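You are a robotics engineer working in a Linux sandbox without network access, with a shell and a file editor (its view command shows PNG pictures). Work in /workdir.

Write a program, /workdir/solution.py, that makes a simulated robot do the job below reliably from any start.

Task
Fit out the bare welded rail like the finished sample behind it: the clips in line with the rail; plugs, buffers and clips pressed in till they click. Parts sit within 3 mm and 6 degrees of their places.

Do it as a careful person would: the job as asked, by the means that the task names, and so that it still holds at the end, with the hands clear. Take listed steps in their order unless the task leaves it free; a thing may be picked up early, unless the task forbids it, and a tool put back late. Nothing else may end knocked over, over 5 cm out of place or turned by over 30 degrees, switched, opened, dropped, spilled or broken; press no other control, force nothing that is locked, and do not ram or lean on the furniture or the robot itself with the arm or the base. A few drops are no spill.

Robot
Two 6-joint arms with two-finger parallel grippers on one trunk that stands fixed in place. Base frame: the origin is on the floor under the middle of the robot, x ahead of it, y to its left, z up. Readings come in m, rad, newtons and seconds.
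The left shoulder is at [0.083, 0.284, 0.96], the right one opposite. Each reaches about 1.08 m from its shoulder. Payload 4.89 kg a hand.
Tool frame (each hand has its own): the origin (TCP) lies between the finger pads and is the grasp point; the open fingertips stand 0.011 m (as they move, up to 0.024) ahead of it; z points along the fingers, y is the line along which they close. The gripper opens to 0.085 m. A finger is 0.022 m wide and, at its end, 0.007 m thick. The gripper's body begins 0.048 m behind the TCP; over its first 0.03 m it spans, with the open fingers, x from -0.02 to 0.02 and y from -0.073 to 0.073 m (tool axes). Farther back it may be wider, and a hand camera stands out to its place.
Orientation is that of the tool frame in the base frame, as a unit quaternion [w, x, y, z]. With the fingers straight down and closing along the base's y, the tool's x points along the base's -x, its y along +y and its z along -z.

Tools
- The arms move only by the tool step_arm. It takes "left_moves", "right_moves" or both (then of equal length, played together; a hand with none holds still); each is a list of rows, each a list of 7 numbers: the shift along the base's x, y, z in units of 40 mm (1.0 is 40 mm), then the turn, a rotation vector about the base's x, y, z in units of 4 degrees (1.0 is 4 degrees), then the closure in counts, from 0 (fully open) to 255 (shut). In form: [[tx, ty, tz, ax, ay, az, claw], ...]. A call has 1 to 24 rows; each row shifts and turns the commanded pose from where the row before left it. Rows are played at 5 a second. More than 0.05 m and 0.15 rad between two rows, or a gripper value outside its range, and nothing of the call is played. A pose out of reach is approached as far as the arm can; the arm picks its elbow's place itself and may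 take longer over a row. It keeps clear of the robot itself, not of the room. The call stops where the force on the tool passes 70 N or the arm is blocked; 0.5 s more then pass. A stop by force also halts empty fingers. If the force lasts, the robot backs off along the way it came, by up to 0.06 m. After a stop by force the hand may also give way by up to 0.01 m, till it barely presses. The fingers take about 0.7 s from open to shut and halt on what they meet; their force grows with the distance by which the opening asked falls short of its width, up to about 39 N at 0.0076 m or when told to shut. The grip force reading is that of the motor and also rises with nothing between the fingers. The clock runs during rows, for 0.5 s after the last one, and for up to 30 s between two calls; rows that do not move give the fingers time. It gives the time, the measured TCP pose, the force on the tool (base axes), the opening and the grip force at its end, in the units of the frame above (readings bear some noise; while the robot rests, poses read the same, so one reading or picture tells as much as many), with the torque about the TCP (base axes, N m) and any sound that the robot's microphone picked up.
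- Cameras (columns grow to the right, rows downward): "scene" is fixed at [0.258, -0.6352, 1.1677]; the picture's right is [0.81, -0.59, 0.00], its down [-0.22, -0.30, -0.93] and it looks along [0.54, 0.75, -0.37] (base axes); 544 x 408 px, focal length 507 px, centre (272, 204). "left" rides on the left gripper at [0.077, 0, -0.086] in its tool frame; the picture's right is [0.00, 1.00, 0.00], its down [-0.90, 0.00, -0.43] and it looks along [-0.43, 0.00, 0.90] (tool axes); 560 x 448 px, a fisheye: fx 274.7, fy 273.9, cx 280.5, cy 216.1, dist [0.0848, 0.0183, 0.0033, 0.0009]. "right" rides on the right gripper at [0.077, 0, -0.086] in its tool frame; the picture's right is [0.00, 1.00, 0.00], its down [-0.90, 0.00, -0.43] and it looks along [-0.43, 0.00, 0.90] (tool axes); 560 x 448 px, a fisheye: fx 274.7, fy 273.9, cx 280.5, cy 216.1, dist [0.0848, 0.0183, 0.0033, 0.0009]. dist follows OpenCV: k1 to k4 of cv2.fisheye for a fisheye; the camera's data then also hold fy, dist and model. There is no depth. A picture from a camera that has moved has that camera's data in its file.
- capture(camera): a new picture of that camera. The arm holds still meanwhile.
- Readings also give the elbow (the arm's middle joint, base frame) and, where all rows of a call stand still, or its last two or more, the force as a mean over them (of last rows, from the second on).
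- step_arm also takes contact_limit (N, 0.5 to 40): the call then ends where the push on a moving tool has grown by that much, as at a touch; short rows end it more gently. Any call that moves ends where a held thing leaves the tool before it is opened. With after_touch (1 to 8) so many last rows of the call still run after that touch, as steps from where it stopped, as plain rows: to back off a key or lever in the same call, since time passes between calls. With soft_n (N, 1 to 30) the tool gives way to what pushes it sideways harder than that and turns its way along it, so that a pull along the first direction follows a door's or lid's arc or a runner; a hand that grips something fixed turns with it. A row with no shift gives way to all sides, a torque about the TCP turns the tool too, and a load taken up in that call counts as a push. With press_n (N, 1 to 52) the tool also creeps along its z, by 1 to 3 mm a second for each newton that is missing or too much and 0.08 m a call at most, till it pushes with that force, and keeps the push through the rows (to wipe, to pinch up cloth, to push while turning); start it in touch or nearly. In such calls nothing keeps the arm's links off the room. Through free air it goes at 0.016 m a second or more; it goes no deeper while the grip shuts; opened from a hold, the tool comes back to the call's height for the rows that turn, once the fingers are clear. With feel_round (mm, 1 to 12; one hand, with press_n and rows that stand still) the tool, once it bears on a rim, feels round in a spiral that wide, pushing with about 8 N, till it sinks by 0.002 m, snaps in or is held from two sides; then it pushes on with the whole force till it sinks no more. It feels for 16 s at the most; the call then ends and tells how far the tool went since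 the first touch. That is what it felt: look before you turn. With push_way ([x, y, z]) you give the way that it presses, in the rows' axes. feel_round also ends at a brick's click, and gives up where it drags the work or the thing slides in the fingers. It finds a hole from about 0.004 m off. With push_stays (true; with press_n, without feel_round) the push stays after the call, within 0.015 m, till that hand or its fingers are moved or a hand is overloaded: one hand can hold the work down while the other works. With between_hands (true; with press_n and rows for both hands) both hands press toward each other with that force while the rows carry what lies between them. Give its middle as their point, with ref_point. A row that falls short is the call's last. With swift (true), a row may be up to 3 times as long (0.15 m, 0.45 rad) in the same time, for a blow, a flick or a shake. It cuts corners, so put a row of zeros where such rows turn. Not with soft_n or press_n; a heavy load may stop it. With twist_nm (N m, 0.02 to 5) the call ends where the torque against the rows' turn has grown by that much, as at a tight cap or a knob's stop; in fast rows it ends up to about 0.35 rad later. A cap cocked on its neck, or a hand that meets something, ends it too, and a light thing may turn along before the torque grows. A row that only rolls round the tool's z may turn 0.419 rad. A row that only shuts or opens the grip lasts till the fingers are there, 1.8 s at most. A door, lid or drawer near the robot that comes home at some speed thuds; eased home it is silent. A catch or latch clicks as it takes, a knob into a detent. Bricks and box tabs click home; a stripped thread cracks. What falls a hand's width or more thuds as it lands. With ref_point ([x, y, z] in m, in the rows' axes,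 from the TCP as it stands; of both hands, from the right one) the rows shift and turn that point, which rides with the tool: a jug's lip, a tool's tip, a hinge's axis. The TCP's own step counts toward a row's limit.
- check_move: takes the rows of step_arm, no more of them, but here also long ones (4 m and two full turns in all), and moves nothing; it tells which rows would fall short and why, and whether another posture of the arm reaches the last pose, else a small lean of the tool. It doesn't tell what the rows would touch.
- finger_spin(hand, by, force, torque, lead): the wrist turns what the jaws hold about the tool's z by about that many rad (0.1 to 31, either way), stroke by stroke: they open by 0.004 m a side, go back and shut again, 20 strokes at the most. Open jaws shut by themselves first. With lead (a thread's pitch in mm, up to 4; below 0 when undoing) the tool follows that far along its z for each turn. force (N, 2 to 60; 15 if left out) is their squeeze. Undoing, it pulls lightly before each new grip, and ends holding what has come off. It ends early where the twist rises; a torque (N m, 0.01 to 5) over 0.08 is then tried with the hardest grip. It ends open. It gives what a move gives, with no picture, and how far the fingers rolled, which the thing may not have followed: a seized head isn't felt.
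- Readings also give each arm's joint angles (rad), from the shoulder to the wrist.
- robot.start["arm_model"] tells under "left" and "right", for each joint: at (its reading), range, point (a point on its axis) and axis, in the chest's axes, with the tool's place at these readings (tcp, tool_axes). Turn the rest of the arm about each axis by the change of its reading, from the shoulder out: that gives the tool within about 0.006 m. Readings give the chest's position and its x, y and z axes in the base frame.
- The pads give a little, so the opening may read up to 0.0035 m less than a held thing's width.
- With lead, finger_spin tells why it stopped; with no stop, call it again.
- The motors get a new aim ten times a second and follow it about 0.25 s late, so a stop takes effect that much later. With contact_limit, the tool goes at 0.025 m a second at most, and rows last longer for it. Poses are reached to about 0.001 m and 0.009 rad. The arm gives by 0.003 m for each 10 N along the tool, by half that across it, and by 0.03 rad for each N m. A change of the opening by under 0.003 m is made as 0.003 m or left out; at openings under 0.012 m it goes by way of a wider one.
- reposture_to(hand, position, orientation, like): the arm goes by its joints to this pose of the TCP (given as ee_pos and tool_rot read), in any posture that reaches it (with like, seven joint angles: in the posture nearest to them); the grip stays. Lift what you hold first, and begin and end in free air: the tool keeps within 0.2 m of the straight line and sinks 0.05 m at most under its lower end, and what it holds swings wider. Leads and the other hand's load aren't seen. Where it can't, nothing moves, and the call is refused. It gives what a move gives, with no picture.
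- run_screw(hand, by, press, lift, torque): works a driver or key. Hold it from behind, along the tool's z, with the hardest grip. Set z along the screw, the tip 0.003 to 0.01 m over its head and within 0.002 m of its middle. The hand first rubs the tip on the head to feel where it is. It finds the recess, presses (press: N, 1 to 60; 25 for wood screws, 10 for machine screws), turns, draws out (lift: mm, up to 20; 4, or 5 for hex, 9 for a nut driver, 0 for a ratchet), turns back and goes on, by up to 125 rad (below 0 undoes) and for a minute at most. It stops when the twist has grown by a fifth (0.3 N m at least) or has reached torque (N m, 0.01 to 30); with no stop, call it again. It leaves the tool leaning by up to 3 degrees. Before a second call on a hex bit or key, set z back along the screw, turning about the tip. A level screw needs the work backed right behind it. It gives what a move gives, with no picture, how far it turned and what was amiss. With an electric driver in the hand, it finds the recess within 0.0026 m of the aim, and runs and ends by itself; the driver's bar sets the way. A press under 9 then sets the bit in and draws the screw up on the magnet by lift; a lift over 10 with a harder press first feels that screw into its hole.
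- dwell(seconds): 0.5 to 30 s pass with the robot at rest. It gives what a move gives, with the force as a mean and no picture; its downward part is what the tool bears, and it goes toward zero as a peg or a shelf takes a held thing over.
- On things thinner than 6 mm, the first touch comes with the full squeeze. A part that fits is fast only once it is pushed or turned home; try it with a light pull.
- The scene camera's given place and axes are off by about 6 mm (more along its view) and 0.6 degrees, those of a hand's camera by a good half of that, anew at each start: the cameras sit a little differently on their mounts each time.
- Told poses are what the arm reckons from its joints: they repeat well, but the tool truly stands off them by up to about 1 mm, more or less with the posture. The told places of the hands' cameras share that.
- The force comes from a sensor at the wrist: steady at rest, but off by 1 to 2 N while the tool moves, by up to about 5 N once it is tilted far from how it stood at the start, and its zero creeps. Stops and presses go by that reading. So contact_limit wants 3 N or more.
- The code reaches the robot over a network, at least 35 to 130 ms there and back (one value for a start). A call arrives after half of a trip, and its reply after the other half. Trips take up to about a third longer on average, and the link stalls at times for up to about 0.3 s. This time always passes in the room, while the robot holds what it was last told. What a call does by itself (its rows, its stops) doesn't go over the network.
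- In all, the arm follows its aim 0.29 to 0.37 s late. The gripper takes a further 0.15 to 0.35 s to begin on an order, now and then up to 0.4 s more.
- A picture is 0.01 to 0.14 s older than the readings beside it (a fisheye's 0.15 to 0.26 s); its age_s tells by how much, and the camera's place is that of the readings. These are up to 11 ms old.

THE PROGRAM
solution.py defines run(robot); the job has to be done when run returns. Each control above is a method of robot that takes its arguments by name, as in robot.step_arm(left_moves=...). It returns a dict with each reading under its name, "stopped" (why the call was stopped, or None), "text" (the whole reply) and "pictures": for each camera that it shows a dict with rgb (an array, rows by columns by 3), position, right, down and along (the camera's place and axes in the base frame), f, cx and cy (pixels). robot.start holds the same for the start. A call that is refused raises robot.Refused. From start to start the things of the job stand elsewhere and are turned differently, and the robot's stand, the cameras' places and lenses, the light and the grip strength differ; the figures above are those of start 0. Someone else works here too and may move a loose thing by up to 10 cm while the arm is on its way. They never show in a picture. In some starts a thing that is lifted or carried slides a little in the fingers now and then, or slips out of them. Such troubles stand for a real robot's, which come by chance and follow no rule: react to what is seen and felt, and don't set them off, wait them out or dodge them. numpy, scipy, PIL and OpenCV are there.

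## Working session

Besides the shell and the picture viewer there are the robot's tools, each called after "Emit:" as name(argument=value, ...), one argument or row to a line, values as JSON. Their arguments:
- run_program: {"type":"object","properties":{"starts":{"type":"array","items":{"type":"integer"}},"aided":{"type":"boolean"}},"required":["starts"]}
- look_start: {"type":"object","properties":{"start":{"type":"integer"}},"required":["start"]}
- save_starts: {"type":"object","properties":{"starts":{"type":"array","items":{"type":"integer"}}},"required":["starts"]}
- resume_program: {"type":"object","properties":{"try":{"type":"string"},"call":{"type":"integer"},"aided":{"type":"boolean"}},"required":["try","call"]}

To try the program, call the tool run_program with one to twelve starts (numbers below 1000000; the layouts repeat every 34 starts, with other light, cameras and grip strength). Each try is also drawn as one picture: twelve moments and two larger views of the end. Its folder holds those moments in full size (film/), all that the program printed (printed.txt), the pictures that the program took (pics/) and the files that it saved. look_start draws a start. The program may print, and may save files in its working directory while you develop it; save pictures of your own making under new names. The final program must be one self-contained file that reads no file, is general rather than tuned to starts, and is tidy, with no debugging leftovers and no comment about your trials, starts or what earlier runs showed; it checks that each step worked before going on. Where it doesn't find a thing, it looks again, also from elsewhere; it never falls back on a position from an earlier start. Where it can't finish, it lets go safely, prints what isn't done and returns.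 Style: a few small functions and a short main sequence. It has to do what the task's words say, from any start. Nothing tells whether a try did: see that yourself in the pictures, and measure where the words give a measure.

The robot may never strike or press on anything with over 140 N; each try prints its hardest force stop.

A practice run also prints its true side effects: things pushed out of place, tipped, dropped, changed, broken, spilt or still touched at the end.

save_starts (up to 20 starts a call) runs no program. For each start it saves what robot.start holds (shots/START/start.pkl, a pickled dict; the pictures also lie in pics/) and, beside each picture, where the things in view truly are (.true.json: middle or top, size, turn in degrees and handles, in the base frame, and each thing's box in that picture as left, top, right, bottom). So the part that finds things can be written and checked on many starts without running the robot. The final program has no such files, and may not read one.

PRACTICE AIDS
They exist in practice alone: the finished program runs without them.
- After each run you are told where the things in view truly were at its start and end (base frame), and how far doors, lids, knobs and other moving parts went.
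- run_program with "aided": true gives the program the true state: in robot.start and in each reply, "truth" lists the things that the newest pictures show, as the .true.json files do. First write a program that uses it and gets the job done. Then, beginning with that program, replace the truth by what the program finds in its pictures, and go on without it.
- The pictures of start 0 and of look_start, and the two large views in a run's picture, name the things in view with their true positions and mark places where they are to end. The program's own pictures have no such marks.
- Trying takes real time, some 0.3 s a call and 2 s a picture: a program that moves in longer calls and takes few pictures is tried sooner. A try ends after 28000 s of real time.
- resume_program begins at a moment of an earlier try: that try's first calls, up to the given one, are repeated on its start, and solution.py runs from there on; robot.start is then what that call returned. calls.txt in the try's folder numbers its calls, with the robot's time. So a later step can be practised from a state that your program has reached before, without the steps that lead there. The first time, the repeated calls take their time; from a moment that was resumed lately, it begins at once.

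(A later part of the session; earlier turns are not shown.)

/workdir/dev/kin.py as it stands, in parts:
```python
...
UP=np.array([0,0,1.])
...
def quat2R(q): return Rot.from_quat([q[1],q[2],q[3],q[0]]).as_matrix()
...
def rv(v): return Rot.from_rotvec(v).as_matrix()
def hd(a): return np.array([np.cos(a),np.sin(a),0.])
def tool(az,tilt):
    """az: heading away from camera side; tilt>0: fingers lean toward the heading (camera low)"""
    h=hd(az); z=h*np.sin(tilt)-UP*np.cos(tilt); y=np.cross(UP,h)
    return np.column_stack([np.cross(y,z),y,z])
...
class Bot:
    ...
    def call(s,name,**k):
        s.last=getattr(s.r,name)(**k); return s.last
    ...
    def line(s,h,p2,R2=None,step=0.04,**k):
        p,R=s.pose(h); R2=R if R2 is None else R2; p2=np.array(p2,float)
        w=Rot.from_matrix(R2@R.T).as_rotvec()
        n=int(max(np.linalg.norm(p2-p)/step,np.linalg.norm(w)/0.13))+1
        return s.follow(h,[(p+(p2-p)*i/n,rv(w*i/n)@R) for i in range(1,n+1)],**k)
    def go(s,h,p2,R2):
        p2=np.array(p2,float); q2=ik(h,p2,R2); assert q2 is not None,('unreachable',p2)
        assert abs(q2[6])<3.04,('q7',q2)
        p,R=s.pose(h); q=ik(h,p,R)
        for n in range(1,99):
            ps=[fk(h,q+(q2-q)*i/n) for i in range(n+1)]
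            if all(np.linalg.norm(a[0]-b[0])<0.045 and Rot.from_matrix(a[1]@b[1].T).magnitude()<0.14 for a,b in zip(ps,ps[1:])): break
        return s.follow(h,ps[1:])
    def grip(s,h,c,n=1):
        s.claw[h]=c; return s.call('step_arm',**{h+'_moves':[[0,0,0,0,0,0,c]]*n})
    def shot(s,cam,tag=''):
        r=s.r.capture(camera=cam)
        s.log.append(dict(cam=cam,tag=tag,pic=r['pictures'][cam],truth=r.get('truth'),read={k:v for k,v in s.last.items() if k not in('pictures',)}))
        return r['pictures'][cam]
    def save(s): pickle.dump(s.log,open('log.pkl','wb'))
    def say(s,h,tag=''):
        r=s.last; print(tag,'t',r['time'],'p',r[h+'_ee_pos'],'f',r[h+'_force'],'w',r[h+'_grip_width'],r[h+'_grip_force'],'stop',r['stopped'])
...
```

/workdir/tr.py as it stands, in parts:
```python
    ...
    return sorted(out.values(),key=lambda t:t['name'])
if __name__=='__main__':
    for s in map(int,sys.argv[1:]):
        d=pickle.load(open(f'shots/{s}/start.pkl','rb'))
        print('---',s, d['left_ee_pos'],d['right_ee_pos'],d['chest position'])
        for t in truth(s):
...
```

Emit:
run_program(
  starts=[5],
  aided=true,
)

```text
start 5: the program ran to its end; ended at 73 s after 68 calls; force stops 0; side effects: none; picture: runs/005_start5/film.png
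truly, at the start (base frame, m): welded rail middle [0.887, 0.055, 0.79], turned -90.0 degrees; collar bush middle [0.657, 0.079, 0.763], turned 123.0 degrees; collar bush middle [0.754, 0.008, 0.763], turned -89.0 degrees; tube plug middle [0.639, -0.242, 0.751], turned 14.0 degrees; rubber buffer middle [0.807, 0.036, 0.751], turned -128.0 degrees; cable clip middle [0.713, 0.249, 0.763], turned -108.0 degrees; tube plug middle [0.774, -0.146, 0.751], turned -69.0 degrees; rubber buffer middle [0.625, -0.079, 0.751], turned 46.0 degrees; cable clip middle [0.722, 0.126, 0.749], turned -59.0 degrees; clip block middle [0.72, 0.273, 0.749], turned -108.0 degrees; bush block middle [0.7, -0.05, 0.761], turned -90.0 degrees
truly, at the end (base frame, m): welded rail middle [0.887, 0.055, 0.79], turned -90.0 degrees; collar bush middle [0.657, 0.079, 0.763], turned 123.0 degrees; collar bush middle [0.754, 0.008, 0.763], turned -89.0 degrees; tube plug middle [0.639, -0.242, 0.751], turned 14.0 degrees; rubber buffer middle [0.807, 0.036, 0.751], turned -128.0 degrees; cable clip middle [0.713, 0.249, 0.763], turned -108.0 degrees; tube plug middle [0.774, -0.146, 0.751], turned -69.0 degrees; rubber buffer middle [0.625, -0.079, 0.751], turned 46.0 degrees; cable clip middle [0.699, 0.051, 0.749], turned -50.0 degrees; bush block middle [0.7, -0.05, 0.761], turned -90.0 degrees; clip block middle [0.72, 0.273, 0.749], turned -108.0 degrees
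 t 4.5 p [0.7216, 0.1266, 0.7997] f [-0.4, 0.0, 0.8] w 0.0853 0.1 stop None
 t 8.9 p [0.7218, 0.126, 0.7993] f [0.3, 0.0, 0.5] w 0.0853 0.1 stop None
 t 15.2 p [0.7219, 0.1261, 0.8] f [-0.4, -0.5, 0.6] w 0.0853 0.0 stop None
 t 19.7 p [0.713, 0.2489, 0.8055] f [0.4, 0.4, 0.4] w 0.0853 0.1 stop None
 t 24.5 p [0.7131, 0.2489, 0.8052] f [-0.7, 0.2, 0.1] w 0.0853 0.1 stop None
 t 30.4 p [0.8065, 0.0365, 0.81] f [0.2, 0.3, 0.5] w 0.0853 0.1 stop None
 t 34.4 p [0.8071, 0.0367, 0.8096] f [-0.1, -0.1, -0.1] w 0.0853 0.1 stop None
60 t 67.1 p [0.6205, 0.1199, 0.9999] f [-0.1, -0.4, 0.3] w 0.0652 0.0 stop None
120 t 68.9 p [0.6205, 0.1199, 0.9999] f [0.0, -0.4, 0.7] w 0.0452 0.0 stop None
180 t 70.6 p [0.6205, 0.1199, 0.9999] f [-0.1, -0.3, 0.4] w 0.0252 0.1 stop None
255 t 72.5 p [0.6205, 0.1199, 0.9999] f [-0.1, -0.3, 0.4] w 0.0 54.8 stop None
```

```bash
cd /workdir; ls runs/005_start5 runs/005_start5/pics | head -40; cat > dev/mont.py <<'E'
import pickle,sys,cv2,numpy as np
def mont(ims,cols,out):
    h=max(i.shape[0] for i in ims); w=max(i.shape[1] for i in ims)
    ims=[cv2.copyMakeBorder(i,0,h-i.shape[0],0,w-i.shape[1],0) for i in ims]
    while len(ims)%cols: ims.append(np.zeros_like(ims[0]))
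    cv2.imwrite(out,np.vstack([np.hstack(ims[i:i+cols]) for i in range(0,len(ims),cols)]))
if __name__=='__main__':
    L=pickle.load(open(sys.argv[1]+'/log.pkl','rb'))
    idx=eval(sys.argv[2]); cols=int(sys.argv[3]); crop=eval(sys.argv[4]) if len(sys.argv)>4 else None
    ims=[]
    for i in idx:
        if i>=len(L): break
        im=L[i]['pic']['rgb'][:,:,::-1].copy()
        if crop:
            x0,y0,x1,y1,k=crop; im=cv2.resize(im[y0:y1,x0:x1],None,fx=k,fy=k,interpolation=cv2.INTER_CUBIC)
        cv2.putText(im,f"{i} {L[i]['tag']}",(5,20),0,0.6,(0,255,255),2); ims.append(im)
    mont(ims,cols,'/workdir/v/a.png')
E
python3 dev/mont.py runs/005_start5 "range(0,9)" 3
```

```text
runs/005_start5:
calls.txt
film
film.png
log.pkl
pics
printed.txt
solution.py

runs/005_start5/pics:
000_left.json
000_left.png
000_right.json
000_right.png
000_scene.json
000_scene.png
002_left.json
002_left.png
005_left.json
005_left.png
010_left.json
010_left.png
015_left.json
015_left.png
020_left.json
020_left.png
024_left.json
024_left.png
030_left.json
030_left.png
035_left.json
035_left.png
039_left.json
039_left.png
041_left.json
041_left.png
043_left.json
043_left.png
045_left.json
045_left.png
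```

View /workdir/v/a.png

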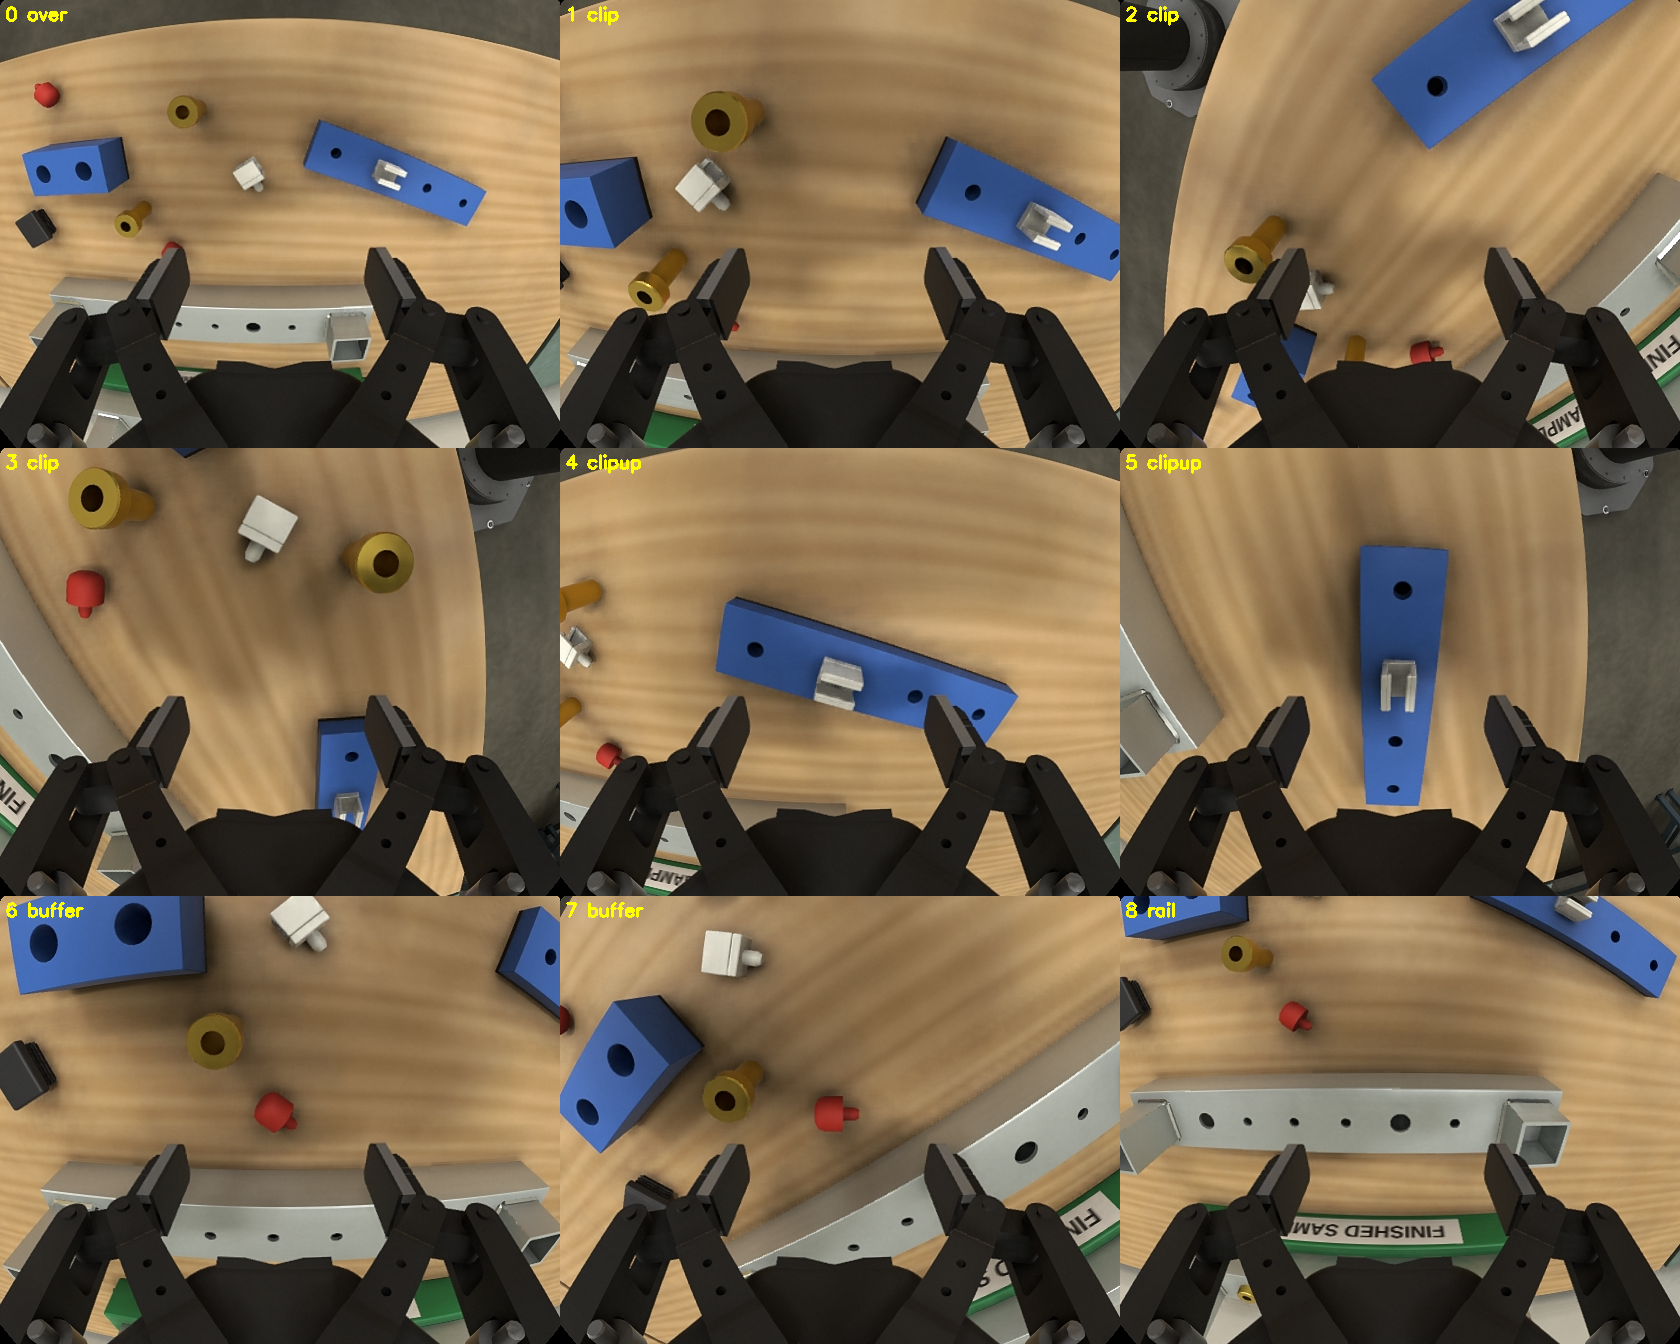

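```bash
cd /workdir; python3 dev/mont.py runs/005_start5 "range(9,21)" 3
```

```text
(no output)
```

View /workdir/v/a.png

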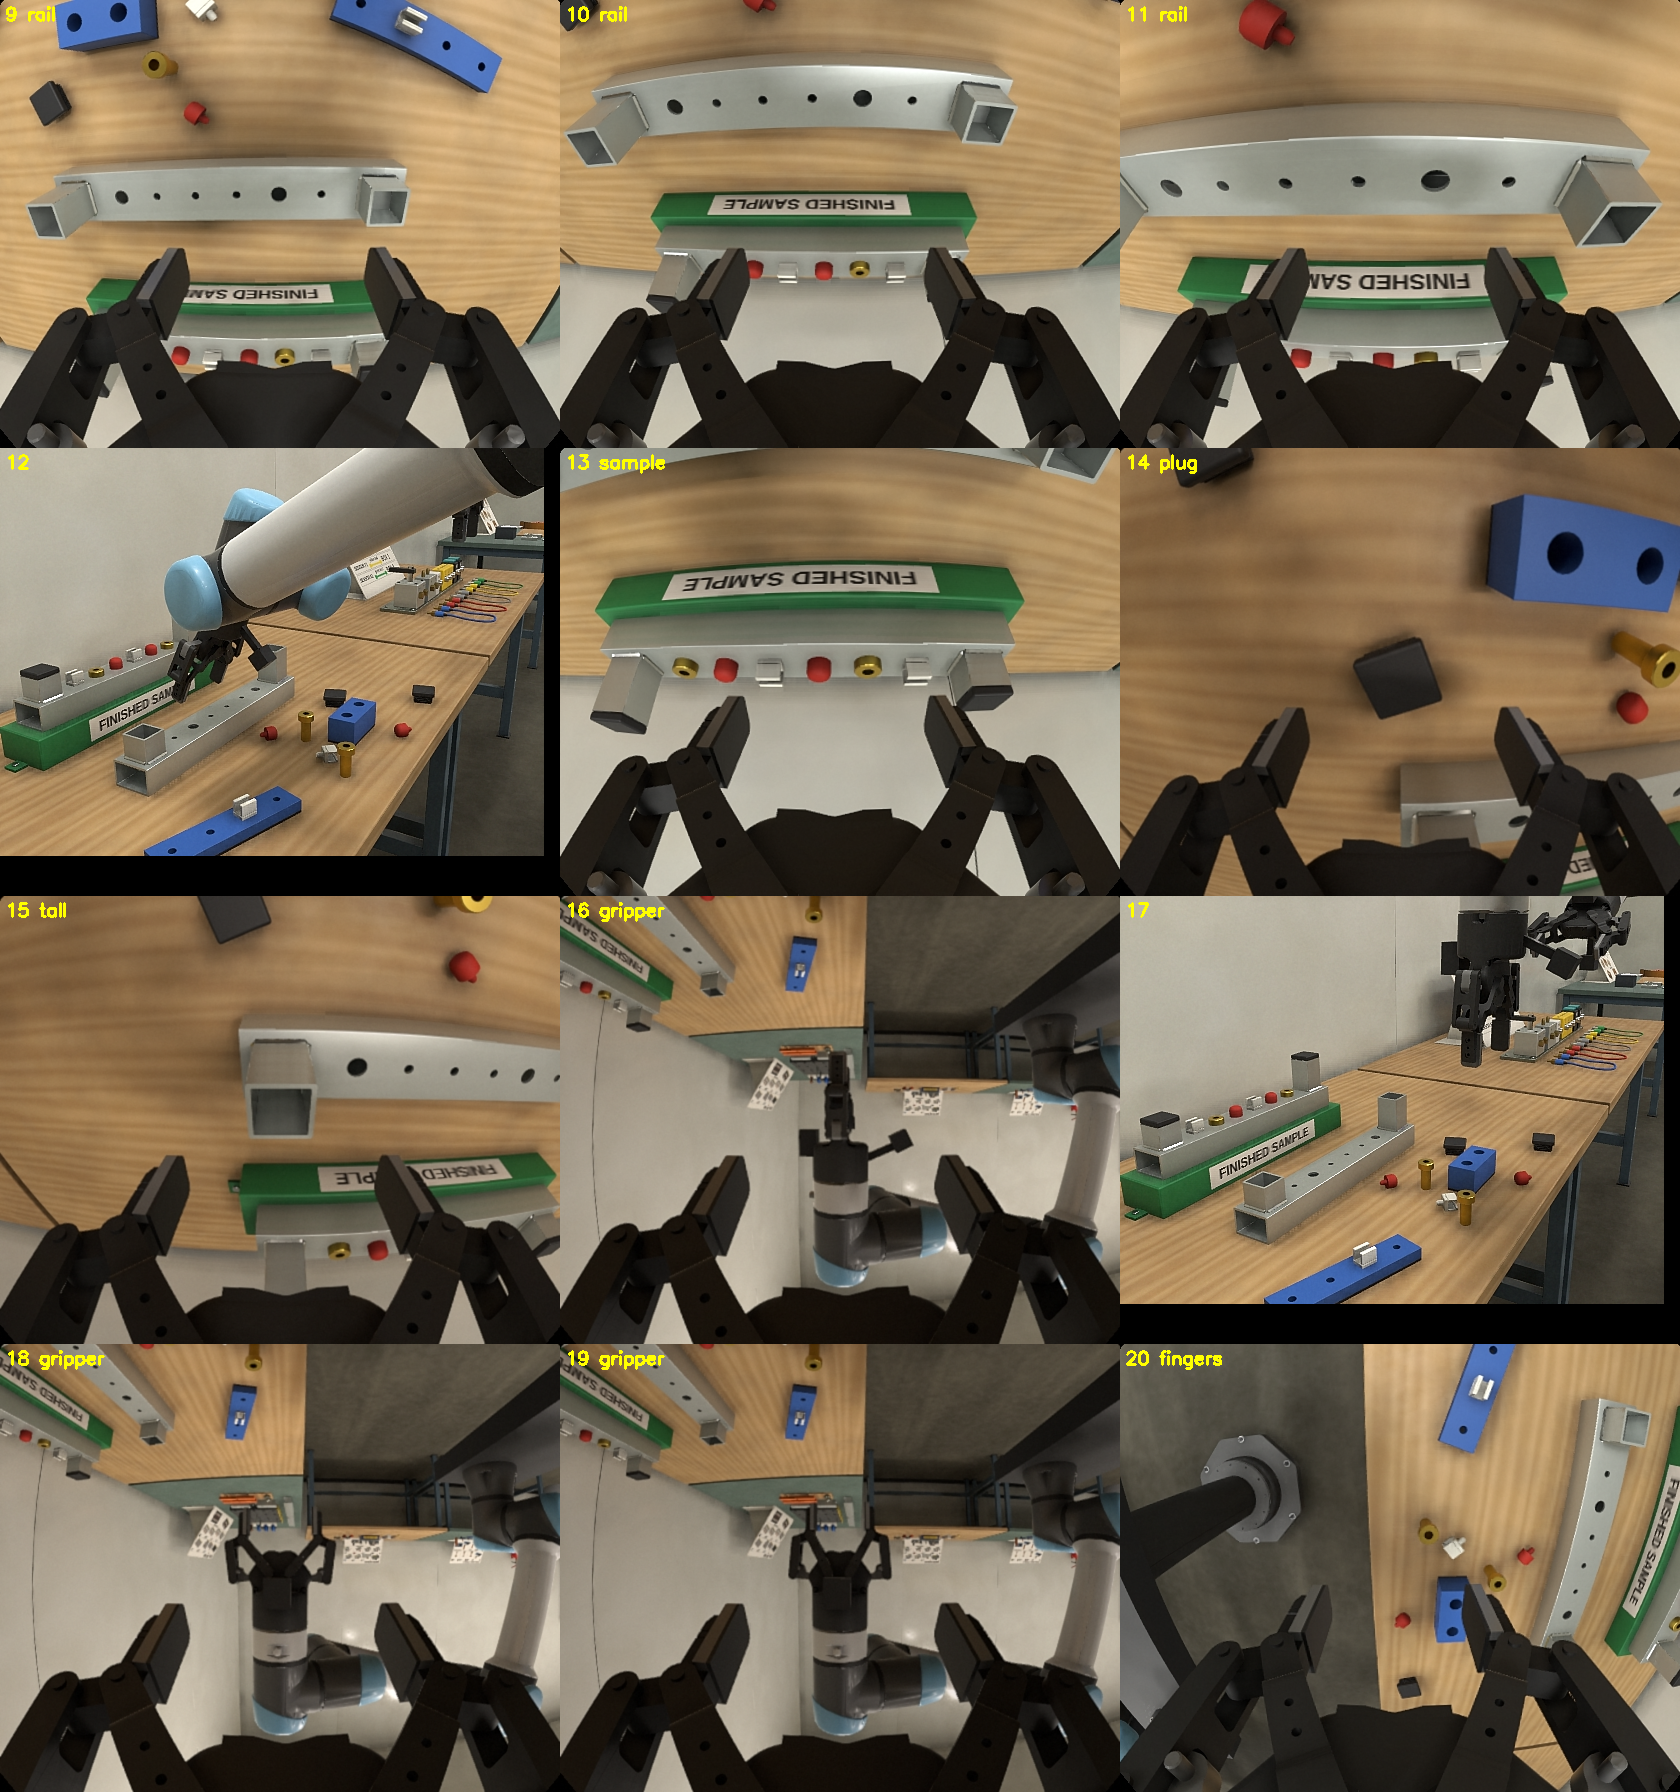

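```bash
cd /workdir; cat > dev/cam.py <<'E'
import numpy as np, cv2, pickle
from kin import *
class Cam:
    def __init__(s,pic,corr=None):
        s.rgb=pic['rgb']; s.p=np.array(pic['position'],float)
        s.R=np.column_stack([pic['right'],pic['down'],pic['along']])
        u,_,v=np.linalg.svd(s.R); s.R=u@v
        if corr is not None:
            s.p=s.p+s.R@corr[:3]; s.R=s.R@rv(corr[3:])
        s.f=np.array([pic['f'],pic.get('fy',pic['f'])]); s.c=np.array([pic['cx'],pic['cy']]); s.k=pic.get('dist')
    def proj(s,P):
        c=(np.asarray(P)-s.p)@s.R
        if s.k is None: return c[...,:2]/c[...,2:]*s.f+s.c
        r=np.hypot(c[...,0],c[...,1])+1e-12; t=np.arctan2(r,c[...,2]); t2=t*t
        d=t*(1+t2*(s.k[0]+t2*(s.k[1]+t2*(s.k[2]+t2*s.k[3]))))
        return c[...,:2]*(d/r)[...,None]*s.f+s.c
    def ray(s,uv):
        m=(np.asarray(uv,float)-s.c)/s.f; d=np.hypot(m[...,0],m[...,1])+1e-12
        if s.k is None: t=np.arctan(d)
        else:
            t=d.copy()
            for _ in range(12):
                t2=t*t; t=d/(1+t2*(s.k[0]+t2*(s.k[1]+t2*(s.k[2]+t2*s.k[3]))))*.7+.3*t
        return np.concatenate([m*(np.sin(t)/d)[...,None],np.cos(t)[...,None]],-1)@s.R.T
    def onz(s,uv,z):
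        r=s.ray(uv); return s.p+r*((z-s.p[2])/r[...,2:])
    def rect(s,o,ex,ey,xr,yr,res,grid=0.01):
        X,Y=np.meshgrid(np.arange(xr[0],xr[1],res),np.arange(yr[0],yr[1],res))
        uv=s.proj(np.array(o)+X[...,None]*np.array(ex)+Y[...,None]*np.array(ey)).astype(np.float32)
        im=cv2.remap(s.rgb,uv[...,0],uv[...,1],cv2.INTER_CUBIC)[:,:,::-1].copy()
        if grid:
            ov=im.copy()
            for x in np.arange(np.ceil(xr[0]/grid-1e-6)*grid,xr[1],grid):
                c=int(round((x-xr[0])/res)); cv2.line(ov,(c,0),(c,9999),(255,255,0),1); cv2.putText(im,f'{x*1000:.0f}',(c+1,10),0,0.35,(0,255,255),1)
            for y in np.arange(np.ceil(yr[0]/grid-1e-6)*grid,yr[1],grid):
                c=int(round((y-yr[0])/res)); cv2.line(ov,(0,c),(9999,c),(255,255,0),1); cv2.putText(im,f'{y*1000:.0f}',(0,c-1),0,0.35,(0,255,255),1)
            im=cv2.addWeighted(im,.75,ov,.25,0)
        return im
E
cd dev; python3 - <<'E'
from cam import *; from mont import mont
L=pickle.load(open('../runs/005_start5/log.pkl','rb'))
ims=[]
for i,ax in [(16,0),(18,1),(25,1),(23,1)]:
    c=Cam(L[i]['pic']); r=L[i]['read']; p=np.array(r['left_ee_pos']); R=quat2R(r['left_tool_rot'])
    c.rgb=(255*(c.rgb/255.)**0.55).astype(np.uint8)
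    ims.append(c.rect(p,R[:,ax],R[:,2],(-.1,.14),(-.32,.04),0.0005,0.02))
mont(ims,4,'../v/a.png')
E
```

```text
(no output)
```

View /workdir/v/a.png

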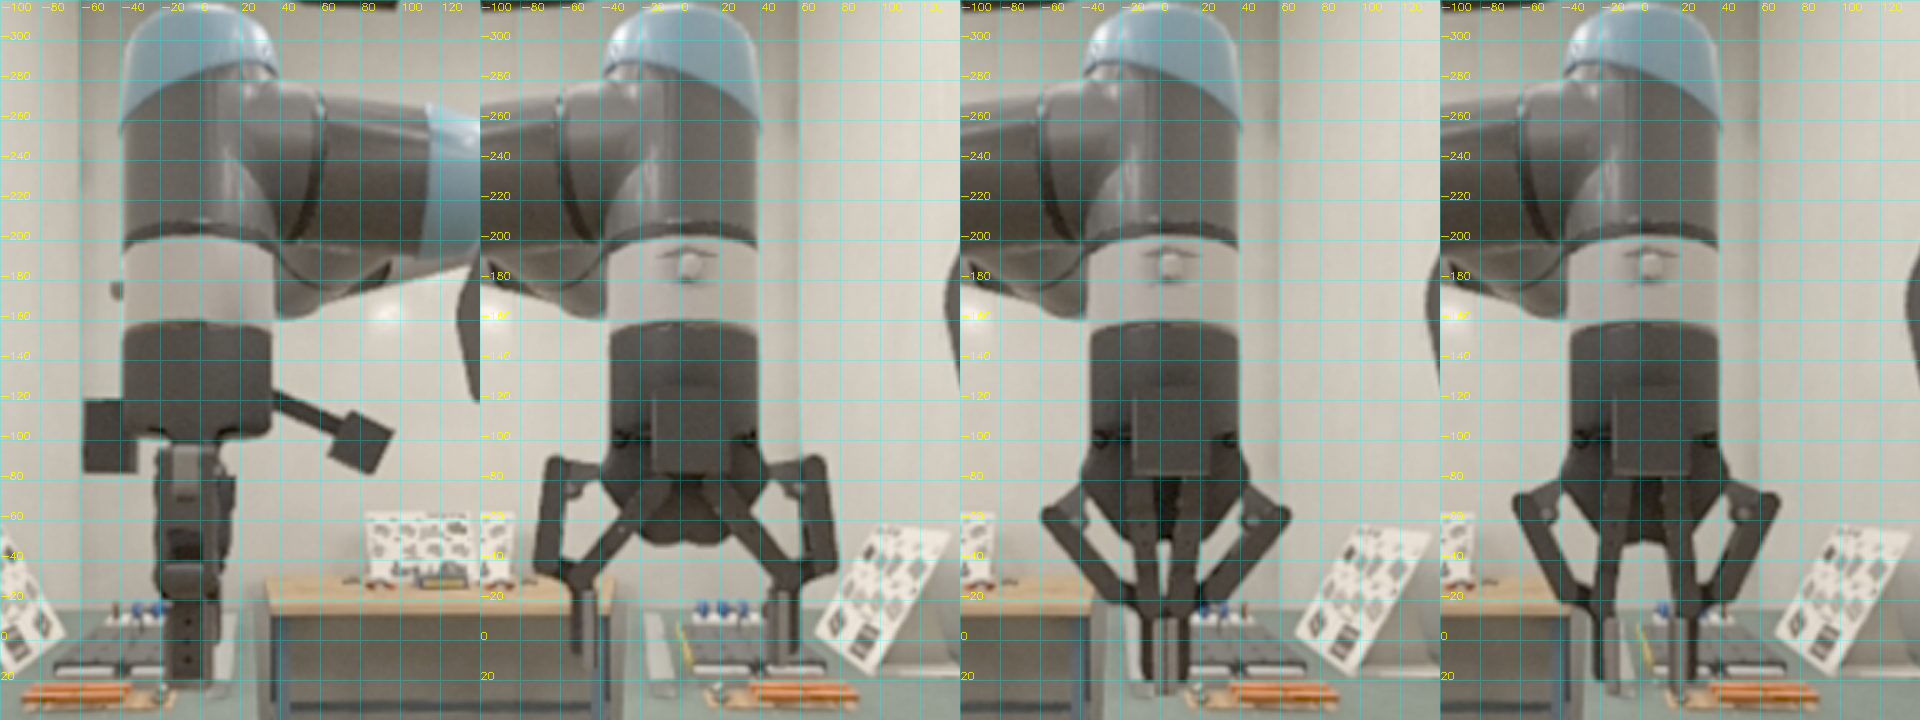

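```bash
cd /workdir/dev; cat > m1.py <<'E'
from cam import *; from mont import mont
from scipy.optimize import least_squares
L=pickle.load(open('../runs/005_start5/log.pkl','rb'))
def blob(c,P,rad):
    res=0.0002; n=rad+0.006
    for it in range(2):
        g=c.rect(P,[1,0,0],[0,1,0],(-n-.004,n+.004),(-n-.004,n+.004),res,0).astype(float).mean(2)
        bg=np.median(g); m=(g<bg*0.62).astype(np.uint8)
        k,lab,st,ce=cv2.connectedComponentsWithStats(m)
        if k<2: return None
        j=1+np.argmax(st[1:,4]); mm=(lab==j).astype(np.uint8)
        hull=cv2.convexHull(cv2.findNonZero(mm)); M=cv2.moments(hull)
        if M['m00']==0: return None
        d=2*np.sqrt(M['m00']/np.pi)*res
        P=P+np.array([M['m10']/M['m00']*res-n-.004,M['m01']/M['m00']*res-n-.004,0])
    if abs(d-2*rad)>0.003: return None
    return c.proj(P),d
hx=[-0.11,-0.07,-0.03,0.01,0.05,0.09]
c=Cam(L[9]['pic'])
for uv in [(321,194),(279,194),(236,195),(195,196),(157,196),(122,197)]: print(c.onz(uv,0.78))
P0=[c.onz(uv,0.78) for uv in [(321,194),(279,194),(236,195),(195,196),(157,196),(122,197)]]
rad=[.0035,.008,.0035,.0035,.0035,.008]
a=np.radians(-108)
for k in (-.075,-.025,.075): P0.append(np.array([.72,.273,.758])+k*hd(a)); rad.append(.004)
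obs=[]
for i in [0,1,2,3,4,5,6,7,8,9,10,11,20]:
    c=Cam(L[i]['pic'])
    for j,P in enumerate(P0):
        uv=c.proj(P)
        if not(15<uv[0]<545 and 15<uv[1]<350): continue
        o=blob(c,P,rad[j])
        if o: obs.append((i,j,o[0],o[1]))
def res(x):
    out=[]
    for i,j,uv,d in obs:
        out+=list(Cam(L[i]['pic'],x[:6]).proj(x[6+3*j:9+3*j])-uv)
    return np.array(out+list(x[:3]/0.004*.3)+list(x[3:6]/0.006*.3))
r=least_squares(res,np.r_[np.zeros(6),np.ravel(P0)],loss='soft_l1',f_scale=.5,x_scale=1e-3)
print(r.x[:6].round(5)); print(r.x[6:].reshape(-1,3).round(4))
for (i,j,uv,d),e in zip(obs,r.fun[:-6].reshape(-1,2)): print(i,j,round(d*1000,1),e.round(2),end=' | ')
np.save('corr5L.npy',r.x[:6])
E
python3 m1.py
```

```text
[0.87868335 0.15909949 0.78      ]
[0.87857256 0.11704342 0.78      ]
[0.87924944 0.07386301 0.78      ]
[0.87969798 0.0310974  0.78      ]
[ 0.87886    -0.01105329  0.78      ]
[ 0.87900169 -0.05359407  0.78      ]
[ 0.00159  0.00442 -0.00541 -0.00856  0.00404  0.00302]
[[ 0.8865  0.1643  0.7792]
 [ 0.8862  0.1204  0.7793]
 [ 0.8863  0.0765  0.779 ]
 [ 0.8864  0.0325  0.7788]
 [ 0.8866 -0.0117  0.7783]
 [ 0.8869 -0.0565  0.7775]
 [ 0.7424  0.3412  0.7586]
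 [ 0.7266  0.2947  0.7582]
 [ 0.6955  0.2009  0.7571]]
0 0 7.6 [ 0.16 -0.07] | 0 1 14.9 [ 0.2  -0.01] | 0 2 7.2 [ 0.25 -0.06] | 0 5 17.7 [15.65 -0.4 ] | 0 6 8.8 [0.03 0.17] | 0 7 9.0 [ 0.44 -0.1 ] | 0 8 9.1 [ 0.51 -0.34] | 1 7 8.9 [0.06 0.09] | 1 8 8.9 [ 0.52 -0.22] | 2 8 8.9 [ 0.72 -0.11] | 3 8 8.8 [-0.26 -0.06] | 4 8 9.0 [-0.5  -0.25] | 5 7 9.0 [-0.29 -0.34] | 5 8 9.0 [-0.43 -0.59] | 6 2 7.5 [ 0.14 -0.44] | 6 3 7.4 [ 0.17 -0.37] | 6 4 7.5 [ 0.17 -0.54] | 7 0 7.6 [-0.42  0.03] | 7 1 15.0 [-0.24 -0.12] | 7 3 7.4 [-0.03 -0.19] | 8 0 7.7 [-0.67 -0.15] | 8 1 15.3 [-0.64 -0.08] | 8 2 7.6 [-0.65  0.09] | 8 3 7.5 [-0.62  0.43] | 8 4 7.4 [-0.62  0.4 ] | 8 5 15.2 [-0.62  0.49] | 8 6 9.2 [-0.5 -1.1] | 8 7 9.3 [-0.32 -1.21] | 9 0 7.7 [1.14 0.81] | 9 1 15.4 [1.22 0.58] | 9 2 7.5 [1.24 0.56] | 9 3 7.7 [1.32 0.43] | 9 4 7.5 [1.35 0.56] | 9 5 15.6 [1.26 0.53] | 9 6 9.2 [0.75 0.65] | 9 7 9.3 [1.13 0.59] | 10 0 7.5 [ 0.23 -0.41] | 10 1 15.4 [ 0.35 -0.57] | 10 2 7.7 [ 0.28 -0.46] | 10 3 7.8 [ 0.35 -0.41] | 10 4 7.6 [ 0.33 -0.24] | 10 5 15.4 [ 0.09 -0.1 ] | 11 0 7.4 [0.28 0.56] | 11 1 14.8 [-0.    0.65] | 11 2 7.2 [-0.33  0.49] | 11 3 7.4 [-0.45  0.4 ] | 11 4 7.4 [-0.54  0.2 ] | 11 5 14.7 [-0.55 -0.04] | 20 0 7.7 [-0.36  0.37] | 20 1 15.4 [-0.37  0.32] | 20 2 7.4 [-0.32  0.16] | 20 3 7.4 [-0.3   0.07] | 20 4 7.0 [-0.31 -0.09] | 20 5 15.0 [-0.47 -0.06] | 20 8 9.1 [-0.08  0.06] | 
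```

```bash
cd /workdir/dev; python3 - <<'E'
from cam import *; from mont import mont
L=pickle.load(open('../runs/005_start5/log.pkl','rb')); corr=np.load('corr5L.npy')
ims=[]
def add(i,o,ex,ey,n=.024):
    c=Cam(L[i]['pic'],corr); ims.append(c.rect(o,ex,ey,(-n,n),(-n,n),n/260,0.005))
a=np.radians(-50); add(3,[.699,.051,.758],hd(a),hd(a+np.pi/2)); add(3,[.699,.051,.749],hd(a),hd(a+np.pi/2))
a=np.radians(-128); add(3,[.807,.036,.751],hd(a),hd(a+np.pi/2))
add(7,[.807,.036,.751],hd(a),hd(a+np.pi/2))
a=np.radians(-108); add(5,[.713,.249,.778],hd(a),hd(a+np.pi/2))
add(3,[.657,.079,.786],hd(0),hd(np.pi/2))
add(10,[.8865,.055+.17,.81],hd(0),hd(np.pi/2),.04)
add(9,[.8865,.055+.17,.81],hd(0),hd(np.pi/2),.04)
add(9,[.8865,.055-.17,.84],hd(0),hd(np.pi/2),.04)
mont(ims,3,'../v/a.png')
E
```

```text
(no output)
```

View /workdir/v/a.png

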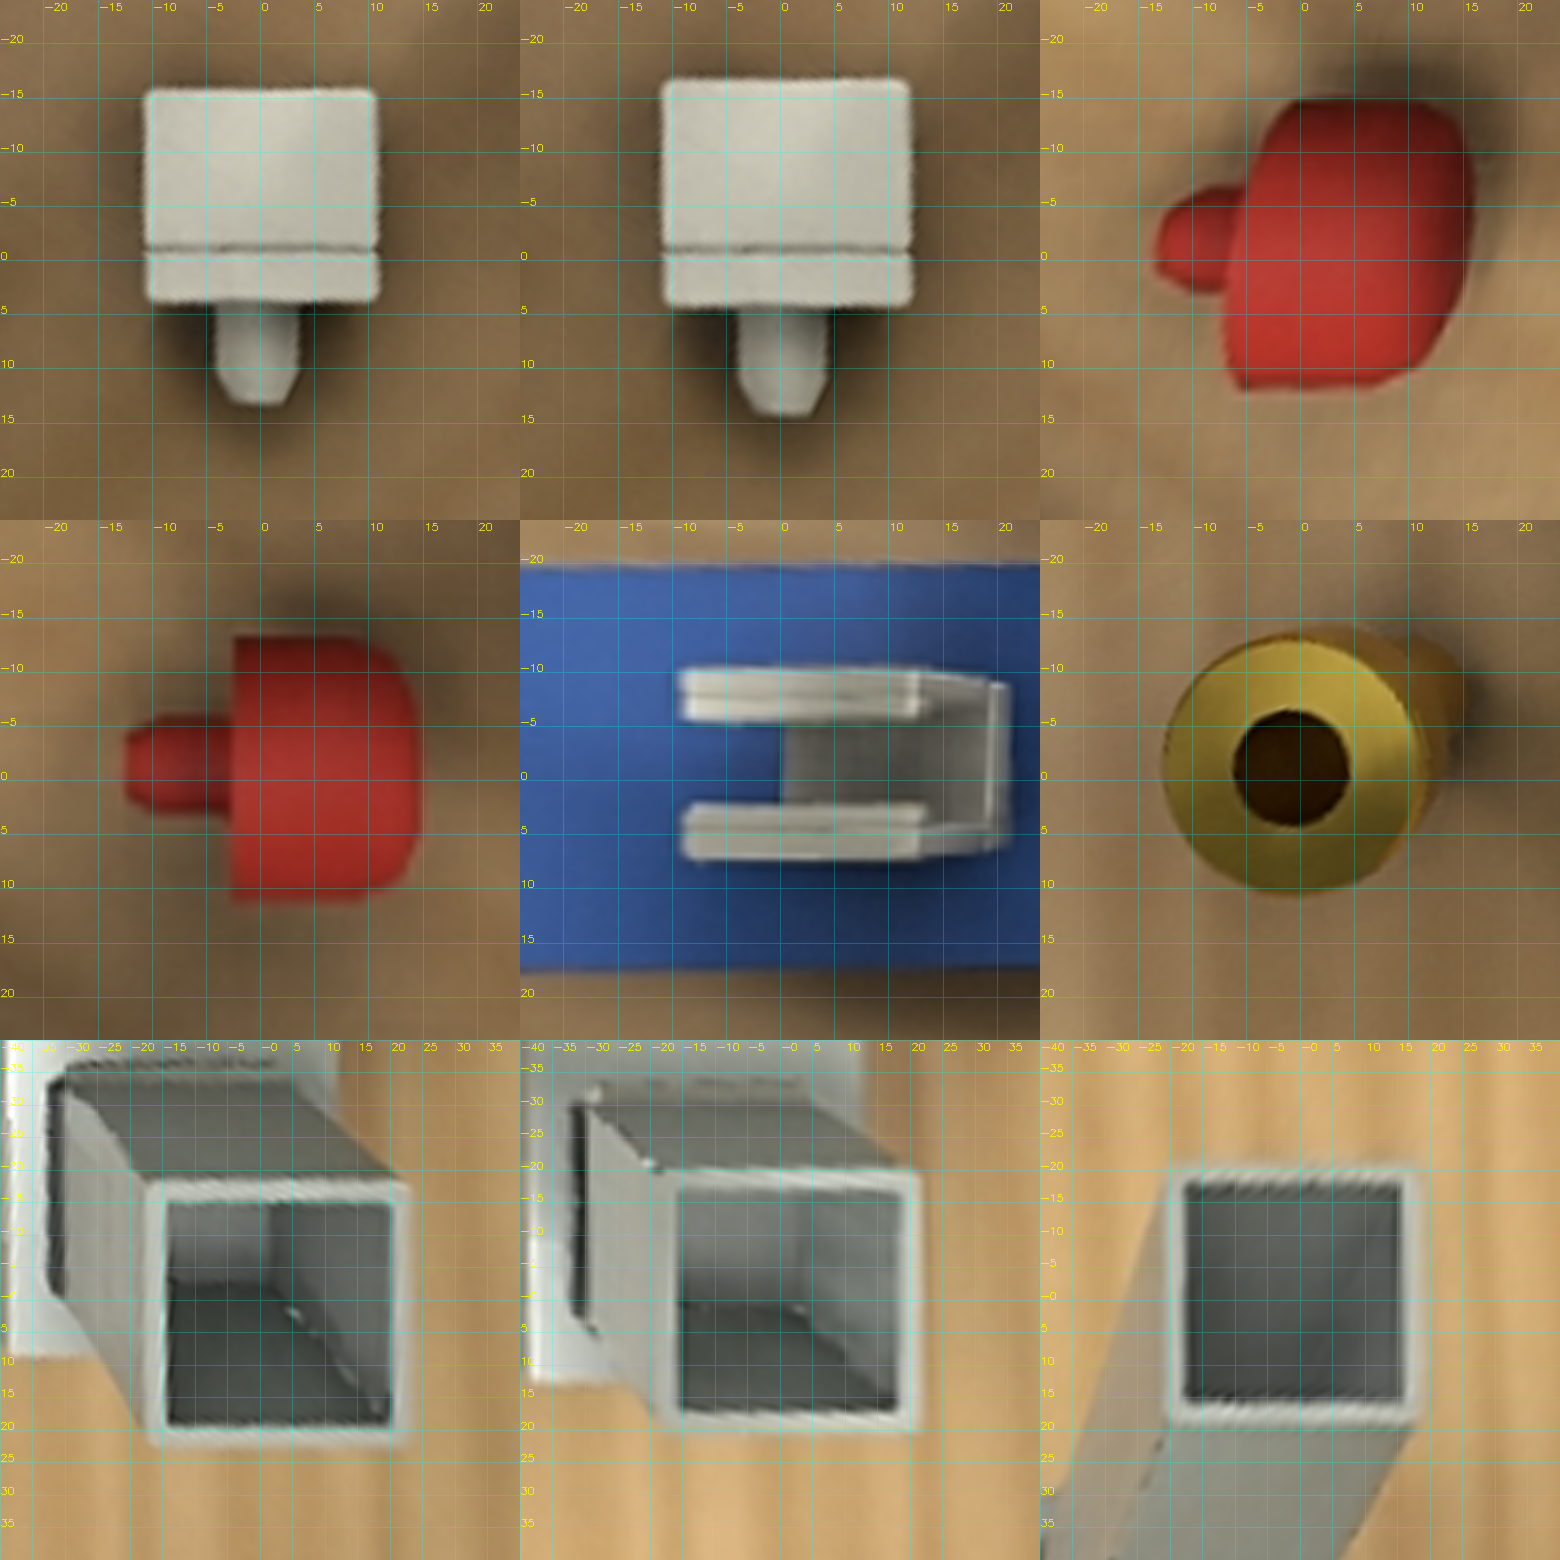

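```bash
cd /workdir; cat >> dev/kin.py <<'E'
def tipz(w): return 0.011+np.sqrt(0.0575**2-(w/2-0.0057)**2)-0.044
def cnt(w): return float(np.clip((0.0852-w)*3000,0,255))
def padpt(R,w,d):
    """tool-frame point on the pad, d above its lowest corner, mid of the pad's span there"""
    up=R.T@UP; s=-np.sign(up[0]) if abs(up[0])>1e-6 else 1; th=np.arccos(np.clip(-up[2],-1,1))
    a=np.array([s*0.011,0,tipz(w)-d/np.cos(th)])
    t=min(0.022,d/max(np.sin(th),1e-6))
    b=np.array([s*(0.011-t),0,tipz(w)-(d-t*np.sin(th))/np.cos(th)])
    return (a+b)/2
def extra(r): return [l for l in r['text'].split('\n') if not l.startswith(('left_','right_','chest','time','left j','right j'))]
def tr(b,name):
    b.shot('scene'); return [t for t in b.log[-1]['truth'] if t['name']==name]
def near(ts,p): return min(ts,key=lambda t:np.linalg.norm(np.array(t['centre'][:2])-p[:2]))
E
cat > dev/e2.py <<'E'
def pick(b,h,P,R,w,d,shift=0):
    g=padpt(R,w,d); b.claw[h]=cnt(w+0.02)
    p=np.array(P)-R@g
    b.go(h,p+0.1*UP,R); b.line(h,p+0.02*UP); b.line(h,p,step=0.005,contact_limit=8); b.say(h,'down'); print(p)
    b.grip(h,255); b.say(h,'grip'); b.shot(h,'grip')
    b.line(h,p+0.03*UP,step=0.01); b.say(h,'lift'); b.line(h,p+0.13*UP); b.shot(h,'held'); return g
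def probe(b,h,p,z0,z1,dz=0.001):
    for z in np.arange(z0,z1-1e-6,-dz):
        r=b.call('step_arm',**{h+'_moves':[[0,0,-dz/0.04,0,0,0,b.claw[h]],[0]*6+[b.claw[h]],[0]*6+[b.claw[h]]]})
        print('  ',round(z,4),((np.array(r[h+'_ee_pos'])-p)*1000).round(1),r[h+'_force'],r[h+'_ft_torque'],r[h+'_grip_width'],[e for e in extra(r) if 'mean' not in e])
        if r[h+'_force'][2]>50: break
def run(robot):
    b=Bot(robot)
    rail=np.array([0.8865,0.0545,0.78]); ax=hd(-np.pi/2)
    h='right'
    # plug
    t=near(tr(b,'tube plug'),[.774,-.146]); R=tool(np.radians(t['yaw']+90),0.35)
    g=pick(b,h,[*t['centre'][:2],0.760],R,0.04,0.003)
    R=tool(0,0.35); p=rail+0.17*ax+UP*(0.06+0.003)-R@g
    b.go(h,p+0.05*UP,R); b.line(h,p+0.02*UP,step=0.01); b.shot(h,'above'); b.shot('scene')
    probe(b,h,p,0.02,-0.008,0.002); b.shot(h,'in'); b.shot('scene')
    b.grip(h,cnt(0.06)); b.line(h,p+0.08*UP); b.shot(h,'after'); print(tr(b,'tube plug'))
    # bush
    t=near(tr(b,'collar bush'),[.754,.008]); R=tool(0.3,0.35)
    g=pick(b,h,[*t['centre'][:2],0.782],R,0.024,0.004)
    p=rail+0.11*ax+UP*0.004-R@g
    b.go(h,p+0.1*UP,R); b.line(h,p+0.042*UP,step=0.01); b.shot(h,'above'); b.shot('scene')
    probe(b,h,p,0.042,0.0,0.003); b.shot(h,'in'); b.shot('scene')
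    b.grip(h,cnt(0.035)); b.line(h,p+0.1*UP); b.shot(h,'after'); print(tr(b,'collar bush'))
    # buffer
    t=near(tr(b,'rubber buffer'),[.807,.036]); print(t); a=np.radians(t['yaw']); R=tool(a,-np.pi/4)
    g=pick(b,h,np.array(t['centre'])+hd(a)*0.009,R,0.022,0.009)
    R=tool(0.1,np.pi/4); p=rail+0.066*ax+UP*0.0115-R@g
    b.go(h,p+0.1*UP,R); b.line(h,p+0.014*UP,step=0.01); b.shot(h,'above'); b.shot('scene')
    probe(b,h,p,0.014,-0.006,0.001); b.shot(h,'in'); b.shot('scene')
    b.grip(h,cnt(0.035)); b.line(h,p+0.1*UP); b.shot(h,'after'); print(tr(b,'rubber buffer'))
    b.go(h,[0.65,-0.35,1.0],tool(0,0))
    h='left'
    t=near(tr(b,'cable clip'),[.713,.249]); R=tool(np.radians(t['yaw']+90),0.3)
    g=pick(b,h,[*t['centre'][:2],0.769],R,0.022,0.009)
    R=tool(0,0.3); p=rail-0.11*ax+UP*0.011-R@g
    b.go(h,p+0.1*UP,R); b.line(h,p+0.013*UP,step=0.01); b.shot(h,'above'); b.shot('scene')
    probe(b,h,p,0.013,-0.008,0.001); b.shot(h,'in'); b.shot('scene')
    b.grip(h,cnt(0.035)); b.line(h,p+0.1*UP); b.shot(h,'after'); print(tr(b,'cable clip'))
    b.save()
E
cat dev/kin.py dev/e2.py > solution.py
```

```text
(no output)
```

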